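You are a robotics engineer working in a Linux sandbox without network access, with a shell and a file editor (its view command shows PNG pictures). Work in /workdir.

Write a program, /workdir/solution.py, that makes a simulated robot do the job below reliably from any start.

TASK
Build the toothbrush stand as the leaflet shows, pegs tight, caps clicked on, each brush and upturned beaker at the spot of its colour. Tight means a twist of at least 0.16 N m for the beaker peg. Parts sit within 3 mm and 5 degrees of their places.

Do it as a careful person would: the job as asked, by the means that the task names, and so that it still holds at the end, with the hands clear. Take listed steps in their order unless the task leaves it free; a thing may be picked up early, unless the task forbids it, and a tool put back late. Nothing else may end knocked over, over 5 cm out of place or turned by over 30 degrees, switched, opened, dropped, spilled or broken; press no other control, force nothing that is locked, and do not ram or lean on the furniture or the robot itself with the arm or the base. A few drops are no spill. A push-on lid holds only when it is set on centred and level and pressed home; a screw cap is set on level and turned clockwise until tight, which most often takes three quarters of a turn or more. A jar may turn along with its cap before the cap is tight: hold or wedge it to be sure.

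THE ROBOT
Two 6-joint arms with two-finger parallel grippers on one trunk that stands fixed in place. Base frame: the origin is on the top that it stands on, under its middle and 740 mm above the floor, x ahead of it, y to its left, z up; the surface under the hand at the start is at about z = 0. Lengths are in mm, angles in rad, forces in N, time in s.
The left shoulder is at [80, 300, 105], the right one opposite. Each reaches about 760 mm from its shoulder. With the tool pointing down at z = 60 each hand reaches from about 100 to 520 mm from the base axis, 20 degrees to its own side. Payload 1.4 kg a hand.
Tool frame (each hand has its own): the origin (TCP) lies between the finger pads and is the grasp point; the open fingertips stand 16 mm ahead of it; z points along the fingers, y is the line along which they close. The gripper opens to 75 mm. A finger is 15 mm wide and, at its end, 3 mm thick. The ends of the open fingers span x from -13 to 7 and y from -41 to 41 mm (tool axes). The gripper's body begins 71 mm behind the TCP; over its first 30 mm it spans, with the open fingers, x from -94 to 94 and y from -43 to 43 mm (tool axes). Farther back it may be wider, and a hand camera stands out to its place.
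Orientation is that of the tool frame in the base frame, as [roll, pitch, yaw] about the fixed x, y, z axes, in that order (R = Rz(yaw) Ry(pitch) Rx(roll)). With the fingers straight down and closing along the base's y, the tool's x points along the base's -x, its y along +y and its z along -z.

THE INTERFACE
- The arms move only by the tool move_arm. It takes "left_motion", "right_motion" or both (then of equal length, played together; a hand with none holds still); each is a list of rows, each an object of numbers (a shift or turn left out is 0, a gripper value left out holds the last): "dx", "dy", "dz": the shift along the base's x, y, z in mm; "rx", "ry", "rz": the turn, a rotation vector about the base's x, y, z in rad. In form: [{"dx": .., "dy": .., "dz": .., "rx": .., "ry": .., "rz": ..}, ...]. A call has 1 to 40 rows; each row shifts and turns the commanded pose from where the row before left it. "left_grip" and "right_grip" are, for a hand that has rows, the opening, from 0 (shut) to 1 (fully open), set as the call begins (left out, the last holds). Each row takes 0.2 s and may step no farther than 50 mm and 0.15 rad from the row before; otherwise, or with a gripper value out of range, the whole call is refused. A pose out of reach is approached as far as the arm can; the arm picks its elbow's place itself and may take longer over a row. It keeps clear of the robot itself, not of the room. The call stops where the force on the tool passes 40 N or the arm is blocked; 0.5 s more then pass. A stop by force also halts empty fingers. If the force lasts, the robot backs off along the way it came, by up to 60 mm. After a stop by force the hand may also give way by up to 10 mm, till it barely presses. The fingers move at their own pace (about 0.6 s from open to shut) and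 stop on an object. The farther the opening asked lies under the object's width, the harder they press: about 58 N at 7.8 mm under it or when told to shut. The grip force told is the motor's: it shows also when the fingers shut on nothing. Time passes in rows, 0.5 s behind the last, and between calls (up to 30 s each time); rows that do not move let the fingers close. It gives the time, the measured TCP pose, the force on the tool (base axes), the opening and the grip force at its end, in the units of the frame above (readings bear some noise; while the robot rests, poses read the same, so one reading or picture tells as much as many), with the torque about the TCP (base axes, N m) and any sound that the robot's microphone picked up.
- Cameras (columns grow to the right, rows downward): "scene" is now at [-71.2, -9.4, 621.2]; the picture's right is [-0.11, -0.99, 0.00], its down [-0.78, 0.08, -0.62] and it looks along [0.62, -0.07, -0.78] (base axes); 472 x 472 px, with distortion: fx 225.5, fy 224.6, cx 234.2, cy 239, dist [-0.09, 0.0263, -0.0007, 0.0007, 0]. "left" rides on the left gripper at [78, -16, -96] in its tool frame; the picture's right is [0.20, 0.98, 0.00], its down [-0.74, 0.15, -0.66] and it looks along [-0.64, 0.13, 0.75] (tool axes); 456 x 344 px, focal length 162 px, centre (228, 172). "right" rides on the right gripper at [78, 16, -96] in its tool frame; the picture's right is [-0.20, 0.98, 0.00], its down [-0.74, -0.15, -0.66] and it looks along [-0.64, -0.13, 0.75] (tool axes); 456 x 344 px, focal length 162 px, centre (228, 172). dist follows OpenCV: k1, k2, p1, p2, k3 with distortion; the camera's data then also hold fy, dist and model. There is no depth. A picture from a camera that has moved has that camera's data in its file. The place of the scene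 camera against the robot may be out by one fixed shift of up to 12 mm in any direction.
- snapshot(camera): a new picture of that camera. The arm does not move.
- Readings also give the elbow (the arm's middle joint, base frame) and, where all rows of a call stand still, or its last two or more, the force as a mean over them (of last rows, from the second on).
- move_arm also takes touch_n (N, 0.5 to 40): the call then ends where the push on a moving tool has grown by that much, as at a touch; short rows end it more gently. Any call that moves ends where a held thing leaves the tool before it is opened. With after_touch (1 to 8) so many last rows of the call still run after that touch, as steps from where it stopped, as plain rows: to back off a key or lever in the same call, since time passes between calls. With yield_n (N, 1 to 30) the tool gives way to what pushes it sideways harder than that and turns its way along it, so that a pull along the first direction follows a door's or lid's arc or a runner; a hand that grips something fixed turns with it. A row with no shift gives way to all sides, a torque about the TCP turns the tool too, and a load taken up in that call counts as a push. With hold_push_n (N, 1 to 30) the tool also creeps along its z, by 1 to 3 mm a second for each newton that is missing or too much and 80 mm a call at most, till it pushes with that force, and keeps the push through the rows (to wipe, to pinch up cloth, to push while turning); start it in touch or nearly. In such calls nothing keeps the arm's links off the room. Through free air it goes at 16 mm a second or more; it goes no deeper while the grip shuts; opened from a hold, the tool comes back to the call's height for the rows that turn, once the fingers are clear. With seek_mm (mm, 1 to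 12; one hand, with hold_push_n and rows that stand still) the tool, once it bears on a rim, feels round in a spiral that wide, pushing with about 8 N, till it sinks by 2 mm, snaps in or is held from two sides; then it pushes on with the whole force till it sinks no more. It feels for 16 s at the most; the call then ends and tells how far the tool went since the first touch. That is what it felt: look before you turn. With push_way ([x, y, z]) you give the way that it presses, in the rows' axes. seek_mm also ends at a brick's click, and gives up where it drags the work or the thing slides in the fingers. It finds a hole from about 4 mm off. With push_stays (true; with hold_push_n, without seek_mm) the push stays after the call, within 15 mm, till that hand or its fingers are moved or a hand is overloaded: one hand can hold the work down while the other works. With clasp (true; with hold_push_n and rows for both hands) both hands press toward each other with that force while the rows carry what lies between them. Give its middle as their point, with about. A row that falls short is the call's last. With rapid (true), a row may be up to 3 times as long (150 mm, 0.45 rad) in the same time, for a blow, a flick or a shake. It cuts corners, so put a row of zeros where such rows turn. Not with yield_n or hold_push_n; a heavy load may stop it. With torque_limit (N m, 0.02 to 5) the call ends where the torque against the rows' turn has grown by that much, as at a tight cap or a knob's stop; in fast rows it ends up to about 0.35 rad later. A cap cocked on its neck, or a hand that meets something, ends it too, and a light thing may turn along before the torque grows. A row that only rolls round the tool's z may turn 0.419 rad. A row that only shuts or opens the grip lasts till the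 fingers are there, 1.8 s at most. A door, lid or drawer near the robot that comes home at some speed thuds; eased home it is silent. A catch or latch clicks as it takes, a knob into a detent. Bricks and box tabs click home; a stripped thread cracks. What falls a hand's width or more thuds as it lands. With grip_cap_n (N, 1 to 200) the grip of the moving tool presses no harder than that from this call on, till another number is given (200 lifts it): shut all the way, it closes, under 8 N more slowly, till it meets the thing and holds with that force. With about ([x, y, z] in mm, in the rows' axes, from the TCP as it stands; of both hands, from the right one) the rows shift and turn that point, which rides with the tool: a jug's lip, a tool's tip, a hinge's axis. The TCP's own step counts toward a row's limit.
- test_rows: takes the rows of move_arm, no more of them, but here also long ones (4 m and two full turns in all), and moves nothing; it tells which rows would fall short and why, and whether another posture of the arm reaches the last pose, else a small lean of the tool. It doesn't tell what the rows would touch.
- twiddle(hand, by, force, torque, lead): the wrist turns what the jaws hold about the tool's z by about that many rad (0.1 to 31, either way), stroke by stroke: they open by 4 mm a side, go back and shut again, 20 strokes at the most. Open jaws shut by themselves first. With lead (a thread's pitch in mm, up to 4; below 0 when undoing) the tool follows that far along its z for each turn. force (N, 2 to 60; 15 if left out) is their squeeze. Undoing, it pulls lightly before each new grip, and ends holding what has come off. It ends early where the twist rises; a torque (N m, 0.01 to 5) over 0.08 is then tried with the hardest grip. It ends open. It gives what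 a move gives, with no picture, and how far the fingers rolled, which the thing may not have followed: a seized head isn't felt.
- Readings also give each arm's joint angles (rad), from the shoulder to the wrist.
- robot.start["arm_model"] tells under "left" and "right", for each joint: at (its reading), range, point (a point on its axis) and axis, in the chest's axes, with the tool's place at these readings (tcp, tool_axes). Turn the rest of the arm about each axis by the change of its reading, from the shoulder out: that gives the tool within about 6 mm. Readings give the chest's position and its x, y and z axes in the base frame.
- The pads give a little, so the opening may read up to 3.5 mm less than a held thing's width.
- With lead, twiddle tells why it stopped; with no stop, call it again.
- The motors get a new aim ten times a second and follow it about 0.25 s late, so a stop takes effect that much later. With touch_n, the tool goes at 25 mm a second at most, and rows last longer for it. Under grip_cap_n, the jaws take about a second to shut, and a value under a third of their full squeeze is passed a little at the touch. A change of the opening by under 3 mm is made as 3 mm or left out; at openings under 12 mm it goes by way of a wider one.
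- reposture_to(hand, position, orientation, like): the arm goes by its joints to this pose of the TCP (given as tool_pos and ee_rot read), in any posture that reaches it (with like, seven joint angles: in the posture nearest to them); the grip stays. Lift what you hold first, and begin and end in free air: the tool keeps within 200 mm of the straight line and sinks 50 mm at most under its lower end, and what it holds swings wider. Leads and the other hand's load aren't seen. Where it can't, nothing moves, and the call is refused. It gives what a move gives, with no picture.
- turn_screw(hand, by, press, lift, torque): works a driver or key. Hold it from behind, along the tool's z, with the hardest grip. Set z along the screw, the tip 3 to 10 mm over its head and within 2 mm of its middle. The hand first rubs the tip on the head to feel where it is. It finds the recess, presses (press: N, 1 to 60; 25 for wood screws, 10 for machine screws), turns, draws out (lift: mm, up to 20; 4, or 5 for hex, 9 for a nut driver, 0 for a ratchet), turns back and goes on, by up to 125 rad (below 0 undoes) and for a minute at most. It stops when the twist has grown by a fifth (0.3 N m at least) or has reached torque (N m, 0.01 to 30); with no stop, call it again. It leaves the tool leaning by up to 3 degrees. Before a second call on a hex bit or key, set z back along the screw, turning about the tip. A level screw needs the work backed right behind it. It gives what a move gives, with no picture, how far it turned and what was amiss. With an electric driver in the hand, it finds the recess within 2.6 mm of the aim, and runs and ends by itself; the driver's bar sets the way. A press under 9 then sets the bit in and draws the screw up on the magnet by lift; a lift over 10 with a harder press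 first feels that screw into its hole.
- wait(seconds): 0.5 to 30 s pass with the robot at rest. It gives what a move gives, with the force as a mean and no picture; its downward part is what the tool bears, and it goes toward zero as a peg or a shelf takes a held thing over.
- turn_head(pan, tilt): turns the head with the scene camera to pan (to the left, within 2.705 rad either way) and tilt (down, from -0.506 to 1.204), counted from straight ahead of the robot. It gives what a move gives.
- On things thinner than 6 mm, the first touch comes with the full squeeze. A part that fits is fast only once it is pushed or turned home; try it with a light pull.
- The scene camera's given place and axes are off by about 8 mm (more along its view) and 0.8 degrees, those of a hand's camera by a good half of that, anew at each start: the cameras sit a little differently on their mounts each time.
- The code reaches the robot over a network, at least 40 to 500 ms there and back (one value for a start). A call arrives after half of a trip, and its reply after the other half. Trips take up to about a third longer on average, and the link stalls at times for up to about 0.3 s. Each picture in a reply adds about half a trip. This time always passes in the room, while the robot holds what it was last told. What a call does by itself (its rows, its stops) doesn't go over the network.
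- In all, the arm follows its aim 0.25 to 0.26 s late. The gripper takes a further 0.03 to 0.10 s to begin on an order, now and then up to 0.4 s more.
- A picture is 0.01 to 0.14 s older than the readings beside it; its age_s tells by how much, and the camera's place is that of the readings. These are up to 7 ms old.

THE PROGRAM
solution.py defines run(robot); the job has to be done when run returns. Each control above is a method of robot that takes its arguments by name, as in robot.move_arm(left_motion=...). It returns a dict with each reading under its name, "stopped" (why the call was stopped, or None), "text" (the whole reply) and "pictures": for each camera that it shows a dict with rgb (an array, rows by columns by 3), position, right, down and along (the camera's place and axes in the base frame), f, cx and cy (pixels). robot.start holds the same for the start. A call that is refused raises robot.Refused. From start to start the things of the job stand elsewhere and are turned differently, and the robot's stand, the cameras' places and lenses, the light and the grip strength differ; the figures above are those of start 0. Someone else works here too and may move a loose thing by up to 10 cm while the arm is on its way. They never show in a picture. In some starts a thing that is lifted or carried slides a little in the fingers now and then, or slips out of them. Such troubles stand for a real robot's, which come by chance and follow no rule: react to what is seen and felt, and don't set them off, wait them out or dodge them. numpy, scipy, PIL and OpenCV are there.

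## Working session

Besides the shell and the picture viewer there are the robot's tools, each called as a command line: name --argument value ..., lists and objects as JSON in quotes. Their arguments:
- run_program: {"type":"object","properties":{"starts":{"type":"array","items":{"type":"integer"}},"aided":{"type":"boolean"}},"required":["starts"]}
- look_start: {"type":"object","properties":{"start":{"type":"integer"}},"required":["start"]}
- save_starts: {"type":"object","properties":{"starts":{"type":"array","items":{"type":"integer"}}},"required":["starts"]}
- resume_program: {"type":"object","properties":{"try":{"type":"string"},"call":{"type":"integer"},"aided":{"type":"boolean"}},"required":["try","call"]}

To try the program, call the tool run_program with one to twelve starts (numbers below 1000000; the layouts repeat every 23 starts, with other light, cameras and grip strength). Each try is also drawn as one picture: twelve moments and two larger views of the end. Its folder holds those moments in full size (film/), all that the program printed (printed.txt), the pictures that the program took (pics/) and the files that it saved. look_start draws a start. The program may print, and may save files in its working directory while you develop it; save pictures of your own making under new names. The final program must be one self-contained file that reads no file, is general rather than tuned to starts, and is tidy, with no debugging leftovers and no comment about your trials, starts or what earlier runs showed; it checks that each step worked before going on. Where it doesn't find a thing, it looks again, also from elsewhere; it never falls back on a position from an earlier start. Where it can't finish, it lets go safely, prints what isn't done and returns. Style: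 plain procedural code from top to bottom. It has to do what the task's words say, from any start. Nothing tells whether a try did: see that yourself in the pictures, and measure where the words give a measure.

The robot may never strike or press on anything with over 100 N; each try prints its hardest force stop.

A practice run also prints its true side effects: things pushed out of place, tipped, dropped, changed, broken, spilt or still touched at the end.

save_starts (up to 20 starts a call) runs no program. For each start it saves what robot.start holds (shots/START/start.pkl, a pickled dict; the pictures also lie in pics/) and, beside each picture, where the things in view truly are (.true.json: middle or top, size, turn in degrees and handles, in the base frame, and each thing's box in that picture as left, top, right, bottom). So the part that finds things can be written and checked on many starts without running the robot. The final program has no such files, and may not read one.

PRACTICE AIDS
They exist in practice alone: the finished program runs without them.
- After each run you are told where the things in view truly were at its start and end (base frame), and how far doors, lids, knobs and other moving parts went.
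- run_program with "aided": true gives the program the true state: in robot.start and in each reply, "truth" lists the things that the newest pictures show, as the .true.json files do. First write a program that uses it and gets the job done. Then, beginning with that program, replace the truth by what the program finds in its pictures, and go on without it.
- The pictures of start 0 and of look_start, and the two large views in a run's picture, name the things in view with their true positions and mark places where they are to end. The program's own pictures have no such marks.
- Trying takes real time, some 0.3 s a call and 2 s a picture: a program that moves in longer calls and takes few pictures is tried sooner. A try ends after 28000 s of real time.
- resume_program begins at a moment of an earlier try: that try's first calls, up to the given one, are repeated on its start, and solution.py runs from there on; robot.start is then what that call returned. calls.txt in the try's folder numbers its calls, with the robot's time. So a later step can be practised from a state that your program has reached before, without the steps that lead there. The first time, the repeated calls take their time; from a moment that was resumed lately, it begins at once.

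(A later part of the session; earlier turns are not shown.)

```bash
cd /workdir; cat dev/build.py dev/ed.py dev/tail.py dev/t8.py dev/t17.py dev/x12.py
```

```text
"""build.py final | build.py [resume=path] [exp=file] [report] [limit=N]"""
import sys,glob,re
src=''.join(open(f).read() for f in sorted(glob.glob('/workdir/src/*.py')))
A=dict((a.split('=')+[1])[:2] for a in sys.argv[1:])
if 'final' in A:
    src=''.join(l for l in src.splitlines(True) if not l.rstrip().endswith('# dev'));src=re.sub(r'\n{4,}','\n\n\n',src)
else:
    src+=open('/workdir/dev/tail.py').read()+'\nRESUME=%r\nREPORT=%r\nKEEP=%r\nLIMIT=%s\nSETBACKS=%s\n'%(A.get('resume') and '/workdir/'+A['resume'],'report' in A,'nokeep' not in A,A.get('limit',999),A.get('setbacks',3))
    if 'exp' in A: src+=open('/workdir/dev/'+A['exp']).read()
compile(src,'solution.py','exec');open('/workdir/solution.py','w').write(src)
def sub(f,a,b):
    f='/workdir/src/'+f.removesuffix('.py')+'.py' if '/' not in f else f
    s=open(f).read(); assert s.count(a)==1,(f,s.count(a),a); open(f,'w').write(s.replace(a,b))


# ---- development harness
import pickle, time, traceback, os
np.set_printoptions(precision=3, suppress=True, linewidth=200)


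class Counted:
    def __init__(self, robot, calls):
        self.robot, self.calls, self.start, self.Refused, self.time, self.truth, self.picture = robot, calls, robot.start, robot.Refused, 0, {}, None

    def __getattr__(self, name):
        def call(**kw):
            reply = getattr(self.robot, name)(**kw)
            self.calls += 1
            self.time = reply.get("time_s", self.time)
            if name != "snapshot" and (reply.get("stopped") or extra(reply)):
                print("      #%d %s" % (self.calls, name), reply.get("stopped"), extra(reply))
            if name == "snapshot":
                self.picture = (kw["camera"], reply["pictures"][kw["camera"]])
            if reply.get("truth"):
                self.truth = reply["truth"]
            return reply
        return call


def extra(reply):
    return [l for l in reply["text"].split("\n") if l and not l.startswith(("left_", "right_", "left joints", "right joints", "time_s", "chest", "head pan", "truth", "stops so"))]


def checkpoint():
    robot, world.robot = world.robot, None
    saved = [(t, t.kind, t.solids, t.points, t.sighting) for t in world.things]
    for t in world.things:
        t.kind = t.solids = t.points = t.sighting = None
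    pickle.dump((world.__dict__, RANDOM.bit_generator.state), open("cp_%04d.pkl" % robot.calls, "wb"))
    for t, *rest in saved:
        t.kind, t.solids, t.points, t.sighting = rest
    world.robot = robot
    print("== checkpoint", robot.calls, "t=%.0f" % robot.time, "cpu=%.0f" % time.process_time())


_study = study


def study(view, first=()):
    robot, world.robot = world.robot, None
    if robot.picture and KEEP and (robot.picture[0] != "scene" or robot.calls < 40):
        saved = [(t, t.kind, t.solids, t.points, t.sighting) for t in world.things]
        for t in world.things:
            t.kind = t.solids = t.points = t.sighting = None
        rgb = np.array(robot.picture[1]["rgb"], np.uint8)
        if robot.picture[0] != "scene":
            rgb[270:] = 30
        picture = dict(robot.picture[1], rgb=cv2.imencode(".png", rgb)[1])
        replies = [arm.reply for arm in world.arms]
        for arm in world.arms:
            arm.reply = {k: v for k, v in arm.reply.items() if k != "pictures"}
        pickle.dump((dict(world.__dict__, covariance=world.covariance.astype(np.float32)), (robot.picture[0], picture), list(first)), open("st_%04d.pkl" % robot.calls, "wb"))
        for arm, reply in zip(world.arms, replies):
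            arm.reply = reply
        for t, *rest in saved:
            t.kind, t.solids, t.points, t.sighting = rest
    world.robot = robot
    print("#%d" % robot.calls, end="")
    return _study(view, first)


def restore(state):
    world.__dict__.update(state)
    for thing in world.things:
        thing.kind = KINDS[thing.name]
        thing.solids, thing.points = thing.kind.solids, thing.kind.points


def report():
    for thing in world.things:
        if thing.pose is not None and not thing.holder:
            print("  at", thing.name, thing.paint, carry(thing.pose, (thing.points.max(0) + thing.points.min(0)) / 2).round(1), np.degrees(np.arctan2(thing.pose[1, 0], thing.pose[0, 0])).round(1))


_run = run


def run(robot):
    try:
        if RESUME:
            saved = pickle.load(open(RESUME, "rb"))
            restore(saved[0])
            if len(saved) == 2:
                RANDOM.bit_generator.state = saved[1]
            world.robot = Counted(robot, int(RESUME[-8:-4]))
            resume()
        else:
            _run(Counted(robot, 0))
    except SystemExit:
        print("ABORT")
    except BaseException:
        print(traceback.format_exc()[-900:])
    print("END t=%.0f cpu=%.0f" % (world.robot.time, time.process_time()))
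    if REPORT:
        report()


def resume():
    build()
    withdraw()


_advance = advance
MADE = [0, 0]


def advance():
    if MADE[0] >= LIMIT or MADE[1] >= SETBACKS:
        raise SystemExit
    MADE[0] += 1
    MADE[1] += 1
    result = _advance()
    MADE[1] -= 1
    return result


LOG = open("log.txt", "w", buffering=1)
GLIDES = open("glides.txt", "w", buffering=1)
_print = print


def print(*a, file=None, **k):
    if file:
        return _print(*a, file=file, **k)
    _print(*a, file=LOG, **k)
    if not str(a[0]).startswith((" ", "#", "==")):
        _print(*a, **k)


def state(arm, tag):
    goal = goal_of(arm.move)
    print("    %s" % tag, (untwist(inv(goal) @ tool_now(arm) @ arm.held.pose) * [1, 1, 1, 1e3, 1e3, 1e3]).round(1), np.round(arm.reply[arm.side + "_force"]), "t=%.0f" % world.robot.time)

"""planner on true layouts: t8.py all|s1,s2 [seed] [only=step names]"""
from fake import *
ONLY=sys.argv[3].split(',') if len(sys.argv)>3 else None
for s in (range(23) if sys.argv[1]=='all' else map(int,sys.argv[1].split(','))):
    m,v=truth_world(s);W=m.world;foot=m.named('foot')[0];o='';t0=time.time()
    R=np.random.default_rng(int(sys.argv[2])*100+s)
    W.spots=np.eye(6)
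    if int(sys.argv[2]):
        for a in W.arms: a.errors[:6]=R.normal(size=6)*[.008,.012,.02,.04,.015,.04]
    for step in m.places():
      W.steps=[step];o+=' | '+step[0][0][:4];n=0
      while [x for x in m.open_tasks() if x[0].pose is not None]:
        T=[x for x in m.open_tasks() if x[0].pose is not None];n+=1
        try:
            if n>14 or (ONLY and step[0][0] not in ONLY): raise m.Setback('')
            mv=m.choose(T);a=mv.arm;t=mv.thing;o+=' %s%.0f:%.0f'%(a.side[0],np.degrees(mv.tilt),mv.cost)
            tool=t.pose@mv.grasp;G=m.goal_of(mv)
            if m.route(a,m.joints_for(a,tool@m.shift(z=-mv.back)),mv.opening) is None: o+=' NOROUTE1'
            a.joints=m.joints_for(a,m.shift(z=t.joint.lift)@tool);a.held=t;a.move=mv;t.holder=a;t.pose=np.linalg.inv(mv.grasp);t.handled=True
            if m.route(a,m.joints_for(a,m.shift(z=mv.joint.lift)@G@mv.grasp),mv.width) is None: o+=' NOROUTE2'
            a.held=t.holder=None;t.pose=G;a.joints=m.joints_for(a,G@mv.grasp@m.shift(z=-mv.back))
            if mv.joint is m.JOINTS['peg']:
                try: o+='(%.1f)'%np.ptp(m.stroke_of(a))
                except m.Setback: o+=' NOSTROKE'
            if m.route(a,a.rest,mv.opening) is None: o+=' NOROUTE3'
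            a.joints=a.rest;t.joint,t.stops,t.place=mv.joint,mv.stops,mv.place
        except m.Setback as e:
            t,place=T[0];t.place=place;t.pose=foot.pose@place;t.handled=True
            if not ONLY or step[0][0] in ONLY: o+=' FAIL-'+t.paint
    print(s,'%.0fs'%(time.time()-t0),o,flush=True)
from fake import *
def setup(s,seed,upto):
  m,v=truth_world(s);W=m.world;foot=m.named('foot')[0];W.spots=np.eye(6);R=np.random.default_rng(seed*100+s)
  if seed:
    for a in W.arms: a.errors[:6]=R.normal(size=6)*[.008,.012,.02,.04,.015,.04]
  for step in m.places()[:upto]:
    for (n,p,pl),t in zip(step,m.named(step[0][0])): t.pose=foot.pose@pl;t.place=pl;t.handled=True
  W.steps=m.places()[upto:upto+1]
  return m,W,foot
def show(m,t,pose,joint):
    S=m.site(t,pose,joint);g=m.grasps_of(t.kind)
    for k in (0,1): print('   ',m.world.arms[k].side,' '.join('%d:%.1f(%d)'%(np.degrees(g.tilt[i]).round(),S.costs[k,i].min(),(S.costs[k,i]<99).sum()) for i in range(len(g.tilt)) if S.costs[k,i].min()<99))
def why(m,a,J,gap,ign=None):
    c,r=m.robot_balls(a,J,m.hand_balls(a,gap));o=[]
    for ob in m.obstacles():
        if ob is ign: continue
        d=m.distances(c,ob)-r
        if ob is a.pedestal: d[:len(m.LINK_BALLS)]=99
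        if d.min()<28: o.append('%s %d:%.0f'%(ob.name,d.argmin(),d.min()))
    return o
if __name__=='__main__':
  m,W,foot=setup(9,0,5)
  for t,pl in m.open_tasks():
    print(t.paint,t.pose[:3,3]);show(m,t,t.pose,t.joint);print('  place');show(m,t,foot.pose@pl,m.JOINTS[t.name])
  t=m.named('beaker')[0];a=W.arms[0];g=m.grasps_of(t.kind)
  for i in (26,28,30,32):
    for j in range(24):
        J=m.joints_for(a,t.pose@g.poses[i,j],-.03)
        if not np.isnan(J).any(): print(np.degrees(g.tilt[i]).round(),j,J,m.clearance(a,[J],63,ignoring=t),why(m,a,J,63,t))

_places = places


def places():
    steps = _places()
    return steps[:4] + steps[6:]


def inspect():
    for arm in world.arms:
        calibrate(arm, 1)
    for thing in named("brush"):
        sits(thing, 2, 1)
```

```bash
cd /workdir; cat dev/fakebot.py dev/fake.py dev/st.py
```

```text
"""offline stand-in: python fakebot.py start [seed] [trouble]; runs /workdir/solution.py"""
from fake import *
import os,runpy
from scipy.spatial.transform import Rotation as Rot
inv=np.linalg.inv
COL=dict(table=(0,0,0),cream=(.42,.03,.4),white=(.31,.01,.5),paper=(.34,.0,.35),dark=(.2,0,-1.2),wood=(.82,.08,-.05),green=(.18,.38,-.3),orange=(1.4,.08,-.1),yellow=(1.5,.5,0),pink=(.5,-.33,.1),red=(1.3,-.45,-.5),wall=(.17,-.01,.1))
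def rgb(p):
    a,g,l=np.array(COL[p])+[-.42,0,4.65];m=l-g/3
    return np.exp([m+a/2,m+g,m-a/2])-4
class Refused(Exception): pass
class Fake:
    Refused=Refused
    def __init__(s,start,seed,trouble):
        s.m,s.v0=truth_world(start);m=s.m;s.W=W=m.world;s.R=R=np.random.default_rng(seed);s.t=0;s.trouble=trouble
        s.st=pickle.load(open(f'/workdir/shots/{start}/start.pkl','rb'));W.scene.pose=m.twist(R.normal(size=6)*[6,6,6,.01,.01,.01]);W.spots=np.eye(6)
        W.things=[t for t in W.things if t.pose is not None]
        s.places=[(n,m.named('foot')[0].pose@p) for st in m.places() for n,_,p in st]+[('brush',m.named('rack')[0].pose@m.shift(x,0,4)) for x in(-60,-20,20,60)]
        for a in W.arms:
            a.joints=m.solve(a.shoulder,a.command);a.errors[:6]=R.normal(size=6)*[.008,.012,.02,.04,.015,.04];a.errors[12:]=0
            a.base.pose=m.shift(*(a.command-m.tool_now(a))[:3,3]*[1,.3,0.2])@a.base.pose;a.mount.pose=a.mount.pose@m.twist(R.normal(size=6)*[3,3,3,.006,.006,.006])
        s.start=dict(s.reply(),pictures={c:s.render(c) for c in('scene','left','right')})
    def reply(s,stopped=None,text=''):
        r=dict(time_s=s.t,stopped=stopped,text=text)
        for a in s.W.arms:
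            T=s.m.chain(a.shoulder,a.joints)[6];h=a.side
            r.update({h+'_tool_pos':T[:3,3].tolist(),h+'_ee_rot':Rot.from_matrix(T[:3,:3]).as_euler('xyz').tolist(),h+'_finger_gap':a.gap,h+'_force':[0,0,0],h+'_grasp_force':0,h+'_wrist_torque':[0,0,0.7*(a.held is not None and a.held.name=='peg')]})
        return r
    def render(s,c):
        m=s.m;a=next((a for a in s.W.arms if a.side==c),None);p=dict(s.st['pictures'][c])
        if a:
            G=m.chain(a.shoulder,a.joints)[6]@a.given_mount;p.update(position=G[:3,3],right=G[:3,0],down=G[:3,1],along=G[:3,2])
        v=m.Bag(arm=a,given=m.given_pose(p),focal=np.array([p['f'],p.get('fy',p['f'])]),middle=np.array([p['cx'],p['cy']])-.5,lens=np.array(p.get('dist',[0.]*5)),joints={b.side:b.joints for b in s.W.arms},
            hands={b.side:m.Bag(name='hand',paint='dark',solids=m.hand_solids(b.gap),gap=b.gap,holder=b,pose=np.eye(4),slot=None) for b in s.W.arms})
        H,Wd=np.shape(p['rgb'])[:2];Hc=210 if a else H;S=m.stage(v);eye=m.eye_of(v)[0];S.things=[e for e in S.things if e[0].name!='wall']
        def shade(px):
            rays=m.rays_of(v,px);d,o=m.first_hits(S.things,rays)
            w=rays@eye[:3,:3].T;dt=eye[2,3]/np.maximum(-w[:,2],1e-4);L=m.carry(inv(m.named('foot')[0].pose),eye[:3,3]+w*dt[:,None])
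            out=np.where(((abs(L[:,0])<760)&(L[:,1]<510)&(L[:,1]>-400))[:,None],rgb('table'),rgb('wall'))
            for n,(t,P) in enumerate(S.things):
                k=np.flatnonzero(o==n)
                if not len(k): continue
                X=m.carry(inv(P),rays[k]*d[k,None]);B=[b for b in t.solids if b.role!='mark']
                D=np.concatenate([np.where(((X@b.normals.T-b.offsets).max(1)<.01)[:,None],X@b.normals.T-b.offsets,-99) for b in B],1)
                N=np.concatenate([b.normals for b in B])[D.argmax(1)]@(eye@P)[:3,:3].T;col=np.tile(rgb(t.paint),(len(k),1))
                for b in t.solids:
                    if b.role=='mark':
                        ins=(X@b.normals.T-b.offsets).max(1)<(.8 if t.name=='brush' else .01);sp=np.linalg.norm(m.SPOTS-b.centre,axis=1)
                        col[ins]=rgb(m.SPOT_PAINTS[sp.argmin()]) if t.name=='foot' and sp.min()<2 else rgb('white') if t.name=='brush' else rgb('dark')
                out[k]=col*(.85+.15*N[:,2:]+.05*N[:,:1])
            u=m.unit(rays);al=u@S.centres.T;hit=(((S.centres**2).sum(1)-al**2<(S.radii*.85)**2)&(al>0)&(al<(np.minimum(d,dt)*np.linalg.norm(rays,axis=1))[:,None])).any(1)
            out[hit]=rgb('dark');return out
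        g=np.stack(np.meshgrid(np.arange(0,Wd,2),np.arange(0,Hc,2)),-1).astype(float)
        im=shade(g.reshape(-1,2)+.5).reshape(len(g),-1,3).repeat(2,0).repeat(2,1)
        e=(cv2.dilate(im,np.ones((5,5)))-cv2.erode(im,np.ones((5,5)))).max(2)>4;px=np.argwhere(e)[:,::-1].astype(float)
        im[e]=(sum((shade(px+o)/255)**2.2 for o in((-.37,-.12),(.12,-.37),(.37,.12),(-.12,.37)))/4)**(1/2.2)*255
        full=np.tile(rgb('dark'),(H,Wd,1));full[:Hc]=im
        p['rgb']=np.clip(cv2.GaussianBlur((full/255)**2.2,(0,0),.5)**(1/2.2)*255+s.R.normal(size=full.shape),0,255).astype(np.uint8);return p
    def snapshot(s,camera):
        s.t+=.5;p=s.render(camera);cv2.imwrite('last_%s.png'%camera,p['rgb'][...,::-1]);return dict(pictures={camera:p},text='')
    def arm(s,h): return next(a for a in s.W.arms if a.side==h)
    def grip(s,a,gap):
        m=s.m;T=m.tool_now(a)
        if a.held and gap>a.gap+1:
            t=a.held;t.pose=T@t.pose;a.held=t.holder=None
            for n,P in s.places:
                E=inv(P)@t.pose
                if n==t.name and np.linalg.norm(E[:2,3])<15 and -30<E[2,3]<12:
                    print('   [fake] placed',n,E[:3,3].round(1));t.pose=P@m.turn(2,np.arctan2(E[1,0],E[0,0]));break
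            else: t.pose=m.shift(z=-m.carry(t.pose,t.points)[:,2].min())@t.pose
        elif a.held: return
        if gap<a.gap-3:
            for t in s.W.things:
                if not t.kind.holds or t.holder: continue
                X=m.carry(inv(T)@t.pose,m.surface_points(t.solids,3)) if np.linalg.norm(m.middle_of(t)-T[:3,3])<110 else np.zeros((0,3))
                X=X[(X[:,2]<15)&(X[:,2]>-20)&(X[:,0]<8)&(X[:,0]>-14)&(abs(X[:,1])<a.gap/2+1)]
                if len(X) and np.ptp(X[:,1])>max(gap,5):
                    gap=np.ptp(X[:,1])-1;t.pose=m.shift(y=-(X[:,1].max()+X[:,1].min())/2)@inv(T)@t.pose;t.holder=a;a.held=t;break
        a.gap=gap
    def step(s,a):
        m=s.m;aim=m.solve(a.shoulder,a.command)
        if np.isnan(aim).any() or abs(aim[3])>1.537 or abs(aim[5])>2.06: print('   [fake] OUT OF REACH',aim);return
        before=a.joints;a.joints=np.clip(a.joints,aim-m.FRICTION,aim+m.FRICTION);s.t+=.2
        if a.held:
            t=a.held;P=m.tool_now(a)@t.pose;low=m.carry(P,t.points)[:,2].min()
            T=m.shift(z=max(-low,0))@m.tool_now(a)
            for n,G in s.places:
                z=P[2,3]-G[2,3]
                if n==t.name and np.linalg.norm((inv(G)@P)[:2,3])<15 and -40<z<0:
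                    E=inv(G)@P;T=G@m.turn(2,np.arctan2(E[1,0],E[0,0]))@inv(t.pose);low=-1
            if low<0: a.joints=m.joints_for(a,T,.2,0)
        return before
    def move_arm(s,**kw):
        m=s.m;s.t+=.7
        for a in s.W.arms:
            rows=kw.get(a.side+'_motion')
            if rows is None: continue
            assert 1<=len(rows)<=40
            if a.side+'_grip' in kw: s.grip(a,75*kw[a.side+'_grip'])
            Q=[];m.other_arm(a).rest=m.other_arm(a).joints
            if 'hold_push_n' in kw:
                P=m.tool_now(a)@(a.held.pose if a.held else np.eye(4))
                d=min([P[2,3]-G[2,3] for n,G in s.places if a.held and n==a.held.name and np.linalg.norm((inv(G)@P)[:2,3])<3]+[5])
                a.joints=m.joints_for(a,m.shift(z=-d)@m.tool_now(a),.2,0);a.command=m.chain(a.shoulder,a.joints)[6]
                return s.reply(text='heard: a click')
            for r in rows:
                d=np.array([r.get(k,0) for k in('dx','dy','dz','rx','ry','rz')]);assert np.linalg.norm(d[:3])<=50 and np.linalg.norm(d[3:])<=.15,d
                a.command=m.pose_of(m.twist(d)[:3,:3]@a.command[:3,:3],a.command[:3,3]+d[:3]);s.step(a);Q.append(a.joints)
                if a.held and m.tool_now(a)[2,3]>70 and np.linalg.norm(d[:2])>20 and s.R.random()<.02*s.trouble:
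                    t=a.held;p=m.tool_now(a)[:2,3]+s.R.normal(size=2)*30;a.held=t.holder=None;a.gap=0;rest=t.kind.rests[s.R.integers(len(t.kind.rests))]
                    s.put(t,p,rest);print('   [fake] DROP',t.name,m.middle_of(t).round());a.command=m.chain(a.shoulder,a.joints)[6]
                    return s.reply('the held thing left the tool')
            c=m.clearance(a,Q,a.gap,ignoring=None)
            if c.min()<-4 and len(rows)>1: print('   [fake] CLEARANCE',c.min().round(1))
            if len(rows)>8 and s.R.random()<.03*s.trouble:
                L=[t for t in s.W.things if t.kind.holds and not t.holder and t.pose[2,3]<16 and m.distances(m.middle_of(t)[None],m.named('foot')[0])[0]>10 and t.name not in m.FIXTURES]
                if L: t=L[s.R.integers(len(L))];s.put(t,m.middle_of(t)[:2]+s.R.normal(size=2)*50,m.shift(*-t.pose[:2,3])@t.pose);print('   [fake] MOVED',t.name,m.middle_of(t).round())
        return s.reply(text='a click')
    def put(s,t,p,rest):
        m=s.m
        for k in range(500):
            t.pose=m.shift(*(p+s.R.normal(size=2)*k))@m.turn(2,s.R.uniform(-3,3))@m.shift(*-m.carry(rest,t.points).mean(0)[:2])@rest
            if min(m.distances(m.carry(t.pose,t.points),o).min() for o in m.obstacles() if o is not t)>12: break
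    def reposture_to(s,hand,position,orientation):
        a=s.arm(hand);a.command=s.m.pose_of(Rot.from_euler('xyz',orientation).as_matrix(),np.array(position));s.step(a);return s.reply()
    def twiddle(s,hand,**kw):
        a=s.arm(hand);s.grip(a,a.gap+8);s.t+=15;return s.reply(text='the twist reached the torque')
    def wait(s,seconds): s.t+=seconds;return s.reply()
    def turn_head(s,pan,tilt): return s.reply()
if __name__=='__main__':
    A=list(map(int,sys.argv[1:]))+[0,0];os.chdir('/workdir');F=Fake(*A[:3]);code=open('solution.py').read();d='/tmp/fake%d'%A[0];os.makedirs(d,exist_ok=True);os.chdir(d)
    for f in glob.glob('*.pkl'): os.remove(f)
    import types;M=types.ModuleType('sol');open('sol.py','w').write(code);exec(compile(code,d+'/sol.py','exec'),M.__dict__);M.run(F)
from h import *
def truth_world(s):
    """a world filled from the true places"""
    m=load();st=pickle.load(open(f'/workdir/shots/{s}/start.pkl','rb'));m.set_up(m.Bag(start=st));W=m.world
    v=m.view_of('scene',st['pictures']['scene']);m.map_table(v);W.unseen=m.table_points()
    for n in('foot','leaflet'): m.find(m.named(n)[0],v)
    T={}
    for s2 in (s,s+23,s+46):
      for f in glob.glob(f'/workdir/shots/{s2}/pics/*.true.json'):
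        for t in json.load(open(f))['things']:
            if 'centre' in t and 'size' in t: T[(t['name'],tuple(t['centre']))]=t
    turned=s%23 in(9,15,22);f=m.named('foot')[0];p=f.pose[:2,3]
    c=min([(258,-60),(258,-110),(208,-110),(211,199)],key=lambda c:np.linalg.norm(p-c));f.pose=m.shift(*c)@m.turn(2,np.radians(-135 if turned else -90))
    m.named('holder')[0].pose=f.pose@m.shift(-275,120);m.named('rack')[0].pose=f.pose@m.shift(315,107)
    for t in W.things:
        nm=(t.paint.replace('dark','black')+' ' if t.name in('brush','beaker') else '')+{'brush':'toothbrush'}.get(t.name,t.name)
        k=next((k for k in T if k[0].endswith(nm)),None)
        if k is None or t.name in('foot','rack','holder'):
            if t.pose is None: print('missing',nm)
            continue
        x=T.pop(k);R=m.turn(2,np.radians(x['yaw']))
        if t.name=='peg':
            t.pose=m.shift(*x['centre'][:2])@R@m.turn(2,PEGYAW)@m.shift(-47.5)@t.kind.rests[0]
        else: t.pose=m.shift(*x['centre'][:2],x['foot_top_z'][0])@R
    for n,h in(('post','holder'),('brush','rack')):
        P=[t.pose[:2,3] for t in m.named(n) if t.pose is not None]
        if len(P)==len(m.named(n)): m.named(h)[0].pose[:2,3]=np.mean(P,0)
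    back=510
    W.fixed.append(m.Bag(name="wall",paint=None,holder=None,pose=f.pose,solids=[m.box(0,back+50,0,900,2000,100),m.box(0,back-80,0,220,2000,160)]))
    W.interest=f.pose[:3,3]
    for a in W.arms: m.choose_rest(a);a.joints=a.rest
    for a in W.arms: m.choose_rest(a);a.joints=a.rest
    return m,v
PEGYAW=np.pi
if __name__=='__main__':
    ims=[]
    for s in (0,3):
        m,v=truth_world(s);a=[t.pose.copy() for t in m.named('peg')]
        for t in m.named('peg'): t.pose=None
        for t in m.named('peg'): 
            if m.find(t,v): print(s,m.middle_of(t),np.degrees(np.arctan2(t.pose[1,2],t.pose[0,2])))
        print([(p[:3,3],np.degrees(np.arctan2(p[1,2],p[0,2]))) for p in a])
"""st.py run n1 n2 ...: replays saved studies and draws the overlay after each"""
from h import *
S=load()
def restore(f):
    import __main__
    st,(cam,pic),first=pickle.load(open(f,'rb'))
    S.world.__dict__.update(st);S.world.covariance=S.world.covariance.astype(float)
    if np.ndim(pic['rgb'])<3: pic['rgb']=cv2.imdecode(pic['rgb'],1)
    for t in S.world.things:
        t.kind=S.KINDS[t.name];t.solids,t.points=t.kind.solids,t.kind.points
    for t in S.world.fixed:
        for x in t.solids: x.faint=False
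    cov=S.world.covariance.copy();err=[a.errors.copy() for a in S.world.arms]
    v=S.view_of(cam,pic);S.world.covariance=cov
    for a,e in zip(S.world.arms,err): a.errors=e
    return v,first
if __name__=='__main__':
    A=dict(a.split('=') for a in sys.argv[2:] if '=' in a);ims=[]
    sc=int(A.get('sc',2));x0,y0,x1,y1=map(int,A.get('crop','60,0,400,240').split(','))
    for n in [a for a in sys.argv[2:] if '=' not in a]:
        v,first=restore('/workdir/runs/%s/st_%04d.pkl'%(sys.argv[1],int(n)))
        if 'pre' not in A: S.study(v,first)
        im=overlay(S,v,sc) if 'raw' not in A else cv2.resize(v.rgb.astype(np.uint8),None,fx=sc,fy=sc,interpolation=cv2.INTER_CUBIC)
        im=im[y0*sc:y1*sc,x0*sc:x1*sc].copy();cv2.putText(im,n,(4,14),0,.5,(255,255,255));ims.append(im)
    c=int(A.get('cols',2));ims+=[ims[0]*0]*(-len(ims)%c)
    cv2.imwrite('/workdir/v/st.png',np.vstack([np.hstack(ims[i:i+c]) for i in range(0,len(ims),c)])[...,::-1])
```

```bash
cd /workdir; grep -n -i -B3 -A6 "slipped\|left the\|thud" runs/*/log.txt | cut -c1-210 | head -120
```

```text
runs/014_start0/log.txt-95-      #76 twiddle the grip shut on nothing ['fingers rolled: 0.035', 'strokes: 2', 'stopped: the grip shut on nothing']
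runs/014_start0/log.txt-96-    twiddled gap 0.0 [  -19.7   -11.8   -59.4   -52.    100.6 -2280.3] [-1.  1.  1.] t=485
runs/014_start0/log.txt-97-      [-1.03  0.06  2.05  1.14 -0.05  2.04] [0.0, 0.0, 0.05] ['stopped', 'text', 'time_s', 'chest position', 'chest axes', 'head pan, tilt', 'fingers rolled', 'strokes', 'pictures']
runs/014_start0/log.txt:98:Setback: the peg slipped out of the fingers
runs/014_start0/log.txt-99-== checkpoint 78 t=486 cpu=17
runs/014_start0/log.txt-100-#79  look scene foot9/0 leaf9/1 rack9/0 brus8/0 brus8/0 brus8/0 brus8/0 brid9/0 dish6/0 beak10/0 beak10/0 peg!6/1 cap10/0 cap10/0
runs/014_start0/log.txt-101-#81  look left hold9/0 post9/0 post10/0 dish10/0
runs/014_start0/log.txt-102-#82  look scene foot!2/11 leaf9/1 rack9/0 hold10/0 post8/0 post8/0 brus8/0 brus7/0 brus8/0 brus9/0 brid9/0 dish9/0 beak10/0 beak10/0 peg6/0 peg8/0 cap10/0 cap10/0
runs/014_start0/log.txt-103-move peg white left tilt 0 cost 5.6 [245.  87.  21.]
runs/014_start0/log.txt-104-#84  look left foot!2/8 leaf10/0 hold8/0 post10/0 post10/1 dish9/0 beak10/0 peg!2/1
--
runs/014_start1/log.txt-94-      #75 twiddle the arm has no room for the strokes ['fingers rolled: 0.07', 'strokes: 3', 'stopped: the arm has no room for the strokes']
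runs/014_start1/log.txt-95-    twiddled gap 28.2 [    0.7    10.2   -53.5    -8.5    41.3 -1947.5] [ 0. -2.  2.] t=519
runs/014_start1/log.txt-96-      [-1.04  0.28  1.78  1.13 -0.01  1.73] [-0.06, 0.03, 0.05] ['stopped', 'text', 'time_s', 'chest position', 'chest axes', 'head pan, tilt', 'fingers rolled', 'strokes', 'pictures'
runs/014_start1/log.txt:97:Setback: the peg slipped out of the fingers
runs/014_start1/log.txt-98-== checkpoint 77 t=521 cpu=16
runs/014_start1/log.txt-99-#78  look scene foot9/5 leaf9/1 rack10/0 hold9/0 brus8/0 brus8/0 brus9/0 brus8/0 brid8/0 beak10/0 beak10/0 cap10/0 cap10/0
runs/014_start1/log.txt-100-#80  look left hold6/1 post10/2 post9/1 dish8/1 peg6/1 cap!0/0
runs/014_start1/log.txt-101-#81    moved cap [282. 155.   9.] [287. 186.  10.]
runs/014_start1/log.txt-102-  look scene foot!0/0 leaf9/1 rack9/0 hold9/0 post9/0 post10/0 brus8/0 brus9/0 brus9/0 brus8/0 brid8/0 dish9/0 beak10/0 beak10/0 peg!0/1 peg!3/0 cap10/1 cap!0/0
runs/014_start1/log.txt-103-move peg white left tilt 68 cost 11.9 [150. -50.   0.]
--
runs/014_start3/log.txt-125-      #109 twiddle the arm has no room for the strokes ['fingers rolled: 0.052', 'strokes: 3', 'stopped: the arm has no room for the strokes']
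runs/014_start3/log.txt-126-    twiddled gap 29.0 [  -10.8    -3.6   -50.5   -86.8    -9.2 -2180.3] [ 2. -2.  0.] t=504
runs/014_start3/log.txt-127-      [-0.93  0.1   2.01  1.14 -0.03  2.05] [-0.06, 0.08, 0.05] ['stopped', 'text', 'time_s', 'chest position', 'chest axes', 'head pan, tilt', 'fingers rolled', 'strokes', 'pictures
runs/014_start3/log.txt:128:Setback: the peg slipped out of the fingers
runs/014_start3/log.txt-129-== checkpoint 111 t=506 cpu=21
runs/014_start3/log.txt-130-#112  look scene foot9/5 leaf8/1 rack10/0 hold10/0 brus8/0 brus7/0 brus9/0 brus8/0 brid9/0 beak10/0 beak10/0 cap10/0 cap10/0
runs/014_start3/log.txt-131-#114  look left foot!0/1 leaf7/1 hold6/1 post!1/0 post9/2 brid9/1 dish!1/1 peg7/0
runs/014_start3/log.txt-132-#115  look scene foot!0/0 leaf9/1 rack10/0 hold!4/0 post!0/0 brus7/0 brus7/0 brus9/0 brus8/0 brid9/0 dish8/0 beak10/0 beak9/0 cap10/0 cap10/0
runs/014_start3/log.txt-133-      #116 move_arm stopped in row 18 (left hand): the arm was blocked (upper arm on something outside); the commanded pose is now the measured one ['the left upper arm leant on some
runs/014_start3/log.txt-134-Setback: the left arm was stopped on its way
--
runs/014_start3/log.txt-186-#191  look right foot!1/2 peg6/0
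runs/014_start3/log.txt-187-#192  look scene foot!0/0 leaf8/1 rack9/0 hold8/0 post10/0 post!0/0 brus7/0 brus8/0 brus8/0 brus8/0 brid9/0 dish6/0 beak9/0 peg!3/2 peg8/0 cap!6/1
runs/014_start3/log.txt-188-move peg white left tilt -75 cost 13.7 [120. 100.   0.]
runs/014_start3/log.txt:189:      #194 move_arm None ['heard: thud']
runs/014_start3/log.txt-190-#195  look left foot!0/0 hold9/3 dish!0/0 peg!1/2 peg9/1 cap8/2 cap!0/0
runs/014_start3/log.txt-191-Setback: the peg is not where it was
runs/014_start3/log.txt-192-== checkpoint 195 t=740 cpu=53
runs/014_start3/log.txt-193-#196  look scene foot!0/0 leaf8/1 rack9/0 brus7/0 brus7/0 brus9/0 brus8/0 brid9/0 dish7/0 beak10/0 beak10/0 peg7/1 cap!5/1
runs/014_start3/log.txt-194-move peg white left tilt 60 cost 11.9 [150.  10.   0.]
runs/014_start3/log.txt-195-#198  look left peg!1/2
--
runs/014_start5/log.txt-99-      #81 twiddle the arm has no room for the strokes ['fingers rolled: 0.052', 'strokes: 3', 'stopped: the arm has no room for the strokes']
runs/014_start5/log.txt-100-    twiddled gap 25.9 [   -9.7     9.8   -50.2    51.    122.3 -2312.1] [ 3. -4.  1.] t=396
runs/014_start5/log.txt-101-      [-1.05  0.02  2.07  1.08 -0.04  2.05] [0.08, 0.13, -0.01] ['stopped', 'text', 'time_s', 'chest position', 'chest axes', 'head pan, tilt', 'fingers rolled', 'strokes', 'pictures
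runs/014_start5/log.txt:102:Setback: the peg slipped out of the fingers
runs/014_start5/log.txt-103-== checkpoint 83 t=398 cpu=14
runs/014_start5/log.txt-104-#84  look scene foot9/1 leaf8/1 rack9/0 brus8/0 brus7/0 brus9/0 brus8/0 brid8/0 beak9/0 beak9/0 cap10/0
runs/014_start5/log.txt:105:      #85 move_arm stopped in row 12 (left hand): the held thing left the tool; the commanded pose is now the measured one ['stopped in row 12 (left hand): the held thing left the to
runs/014_start5/log.txt-106-Setback: the left arm was stopped on its way
runs/014_start5/log.txt-107-== checkpoint 85 t=402 cpu=15
runs/014_start5/log.txt-108-#86  look scene foot!1/2 leaf9/1 rack9/0 hold7/0 post9/0 brus8/0 brus8/0 brus9/0 brus9/0 brid8/0 dish8/0 beak10/0 beak9/0 peg8/2 cap!3/0 cap10/0
runs/014_start5/log.txt-109-move peg white left tilt -45 cost 12.5 [ 90. 100.   0.]
runs/014_start5/log.txt-110-#88  look left hold6/1 post9/2 post10/2 peg!0/0 peg8/2
runs/014_start5/log.txt-111-#90  look left hold!4/2 post9/2 peg!0/0 peg8/2
--
runs/018_start5/log.txt-233-    turn 1.35 twist 0.07 [    2.5    -5.6    -1.4   -12.1   -30.5 -1337.1] [ 0. -3.  6.] t=608
runs/018_start5/log.txt-234-    turn -0.68 twist 0.07 [  7.1   1.8  -2.8  -4.7 -29.2 686.5] [-3.  2.  3.] t=624
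runs/018_start5/log.txt-235-    turn 1.35 twist 0.21 [    0.1     0.8    -5.6   -12.1   -18.1 -1318. ] [ 3. -4.  3.] t=629
runs/018_start5/log.txt:236:      #291 move_arm stopped in row 20 (left hand): the held thing left the tool; the commanded pose is now the measured one ['stopped in row 20 (left hand): the held thing left the t
runs/018_start5/log.txt:237:Setback: the peg slipped out of the fingers
runs/018_start5/log.txt-238-== checkpoint 292 t=647 cpu=29
runs/018_start5/log.txt-239-#293  look scene foot9/3 leaf10/1 rack9/0 hold9/0 post!7/0 brus8/0 brus7/0 brus9/0 brus8/0 brid8/2 dish9/1 beak9/0 beak9/0 peg8/0 cap10/1 cap10/1
runs/018_start5/log.txt-240-#295  look left foot9/1 hold9/0 post7/0 brid9/0 dish9/0 peg8/0 peg8/1 cap10/0
runs/018_start5/log.txt-241-#296  look scene foot9/0 leaf8/2 rack9/0 hold9/0 post!7/0 brus8/0 brus7/0 brus9/0 brus8/0 brid8/1 dish10/0 beak10/0 beak10/0 peg8/0 peg8/0 cap10/0 cap10/0
runs/018_start5/log.txt-242-move peg white left tilt 0 cost 6.3 [257.  85.  20.] t=651
runs/018_start5/log.txt-243-#298  look left foot10/2 leaf10/1 hold8/1 brid8/2 peg8/1 cap9/1
--
runs/026_start2/log.txt-174-    gap 10.9 52.6
runs/026_start2/log.txt-175-#200  look left foot10/1 leaf9/0 hold8/0 peg6/1
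runs/026_start2/log.txt-176-    held [ 1.076  0.285  0.351 -0.01   0.003 -0.008] 10.9
runs/026_start2/log.txt:177:      #201 move_arm stopped in row 27 (left hand): the held thing left the tool; the commanded pose is now the measured one ['stopped in row 27 (left hand): the held thing left the t
runs/026_start2/log.txt:178:Setback: the peg slipped out of the fingers
runs/026_start2/log.txt-179-== checkpoint 202 t=396 cpu=48
runs/026_start2/log.txt-180-#203  look scene foot9/0 leaf9/1 rack9/0 hold8/0 brus8/0 brus7/0 brus8/0 brus8/0 brid9/0 dish10/0 beak10/0 beak10/0 peg8/0 peg9/0 cap10/0 cap10/0
runs/026_start2/log.txt-181-move peg white left tilt 75 cost 21.2 [309. 204.  14.] t=396
runs/026_start2/log.txt-182-#205  look left foot9/0 leaf10/0 hold9/1 peg9/1 peg10/1
runs/026_start2/log.txt-183-#207  look left hold9/1 peg9/1 peg!8/0
runs/026_start2/log.txt-184-    reach [ 0.7 -1.1  1. ]
--
runs/026_start4/log.txt-294-    turn 0.00 twist 0.08 gap 34.3 [-0.9 -0.3 -0.7] [3. 1. 6.] t=830
runs/026_start4/log.txt-295-    turn -2.03 twist 0.06 gap 34.7 [ 1.6 -0.4  1.1] [-3. -1.  4.] t=845
runs/026_start4/log.txt-296-    turn 0.00 twist 0.13 gap 34.7 [-0.6 -1.6  1. ] [2. 0. 6.] t=849
runs/026_start4/log.txt:297:      #382 move_arm stopped in row 19 (right hand): the held thing left the tool; the commanded pose is now the measured one ['stopped in row 19 (right hand): the held thing left the
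runs/026_start4/log.txt-298-    turn -2.03 twist -0.03 gap 21.1 [18.2  8.6  1.3] [ 1. -1.  3.] t=864
runs/026_start4/log.txt-299-    turn -4.01 twist 0.61 gap 33.9 [-4.1  1.7 -2.5] [-1. -1. 13.] t=872
runs/026_start4/log.txt-300-== checkpoint 389 t=877 cpu=67
runs/026_start4/log.txt-301-#390  look scene foot8/0 leaf10/1 rack8/0 hold8/0 brid8/1 dish9/0 beak10/0 beak10/1 peg7/0 peg!5/0
runs/026_start4/log.txt-302-move beaker green right tilt 22 cost 6.5 [255.  88.  33.] t=877
runs/026_start4/log.txt-303-#392    shifted beaker [ 0.06 -0.68  0.31 -0.   -0.02 -0.  ]
```

```bash
cd /workdir; grep -v "^ \|^#" runs/026_start1/log.txt | cut -c1-150 | head -70; ls runs
```

```text
back 528.3950085447386
== checkpoint 28 t=67 cpu=8
move dish white left tilt 7 cost 7.6 [ 253. -110.   15.] t=67
placed dish white [ 0.1 -0.5 -0.1] 0.006 yaw 0.01 q 0.94 t=120
== checkpoint 54 t=120 cpu=11
move post wood left tilt 0 cost 5.6 [253. -24.   8.] t=120
placed post wood [ 0.   0.1 -0. ] 0.005 yaw 0.01 q 0.96 t=157
== checkpoint 74 t=157 cpu=13
move post wood left tilt 30 cost 6.1 [ 252. -196.    8.] t=157
placed post wood [-0.   0.5  0.1] 0.003 yaw -1.57 q 1.00 t=194
== checkpoint 93 t=194 cpu=16
move bridge wood right tilt 0 cost 6.7 [ 253. -110.  101.] t=194
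placed bridge wood [ 0.  -0.4  0.1] 0.005 yaw 3.13 q 0.96 t=263
== checkpoint 128 t=263 cpu=19
move cap dark left tilt -15 cost 7.3 [253. -24. 113.] t=263
clicked True -1.4
== checkpoint 153 t=316 cpu=22
move cap dark left tilt -30 cost 14.2 [150.  70.   0.] t=316
== checkpoint 170 t=354 cpu=29
move cap dark right tilt 7 cost 7.4 [ 252. -196.  113.] t=354
clicked True -2.6
== checkpoint 207 t=438 cpu=32
move peg white left tilt 60 cost 14.8 [390.  40.   0.] t=438
== checkpoint 225 t=483 cpu=42
move peg white left tilt 0 cost 8.5 [253.  36.  21.] t=483
== checkpoint 284 t=669 cpu=46
move peg white left tilt 68 cost 15.8 [ 420. -170.    0.] t=669
== checkpoint 301 t=708 cpu=52
move peg white right tilt 0 cost 9.4 [ 252. -255.   20.] t=708
== checkpoint 396 t=944 cpu=55
move beaker green right tilt 15 cost 6.2 [253.  35.  33.] t=944
placed beaker green [-1.5  1.9 -0.4] 0.027 yaw -0.79 q 0.91 t=993
placed beaker green [-1.5  1.6 -0.5] 0.020 yaw -0.78 q 0.95 t=997
== checkpoint 421 t=997 cpu=60
move beaker orange right tilt 22 cost 6.8 [ 251. -255.   33.] t=997
placed beaker orange [-0.4  0.2  0.5] 0.026 yaw -2.09 q 0.98 t=1038
== checkpoint 442 t=1038 cpu=62
move brush yellow right tilt 60 cost 7.5 [252. -92.  27.] t=1038
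placed brush yellow [-8.8 -4.5 -1.1] 0.014 yaw 0.19 q 0.94 t=1128
placed brush yellow [-3.7 -3.8 -1. ] 0.023 yaw 0.21 q 0.93 t=1133
Setback: the brush does not sit right
== checkpoint 490 t=1133 cpu=65
move brush yellow right tilt 30 cost 6.8 [252. -92.  27.] t=1133
placed brush yellow [-5.5  1.2  0. ] 0.038 yaw 0.04 q 0.89 t=1186
placed brush yellow [-3.5  0.9 -0.2] 0.022 yaw 0.07 q 0.77 t=1189
== checkpoint 519 t=1189 cpu=68
move brush dark right tilt 68 cost 8.3 [ 252. -164.   27.] t=1189
Setback: the brush is not where it was set down
== checkpoint 551 t=1274 cpu=74
move brush pink right tilt 75 cost 8.9 [ 252. -128.   27.] t=1274
Setback: out of the right arm's reach
== checkpoint 571 t=1319 cpu=77
Setback: out of the right arm's reach
== checkpoint 572 t=1319 cpu=77
Setback: out of the right arm's reach
== checkpoint 579 t=1337 cpu=78
Setback: out of the right arm's reach
== checkpoint 586 t=1346 cpu=79
ABORT
END t=1346 cpu=79
002_start1
004_start0
005_start0
006_start0
006_start11
006_start3
006_start8
007_start3
008_start0
008_start10
008_start3
008_start9
009_start0
009_start9
010_start0
011_start0
011_start1
012_start0
012_start1
012_start3
012_start5
013_start0
013_start1
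013_start3
013_start5
014_start0
014_start1
014_start3
014_start5
015_start5
016_start5
017_start5
018_start0
018_start1
018_start3
018_start5
019_start1
020_start1
021_start22
022_start0
023_start0
024_start0
026_start1
026_start2
026_start4
026_start6
027_start1
027_start3
027_start5
027_start8
```

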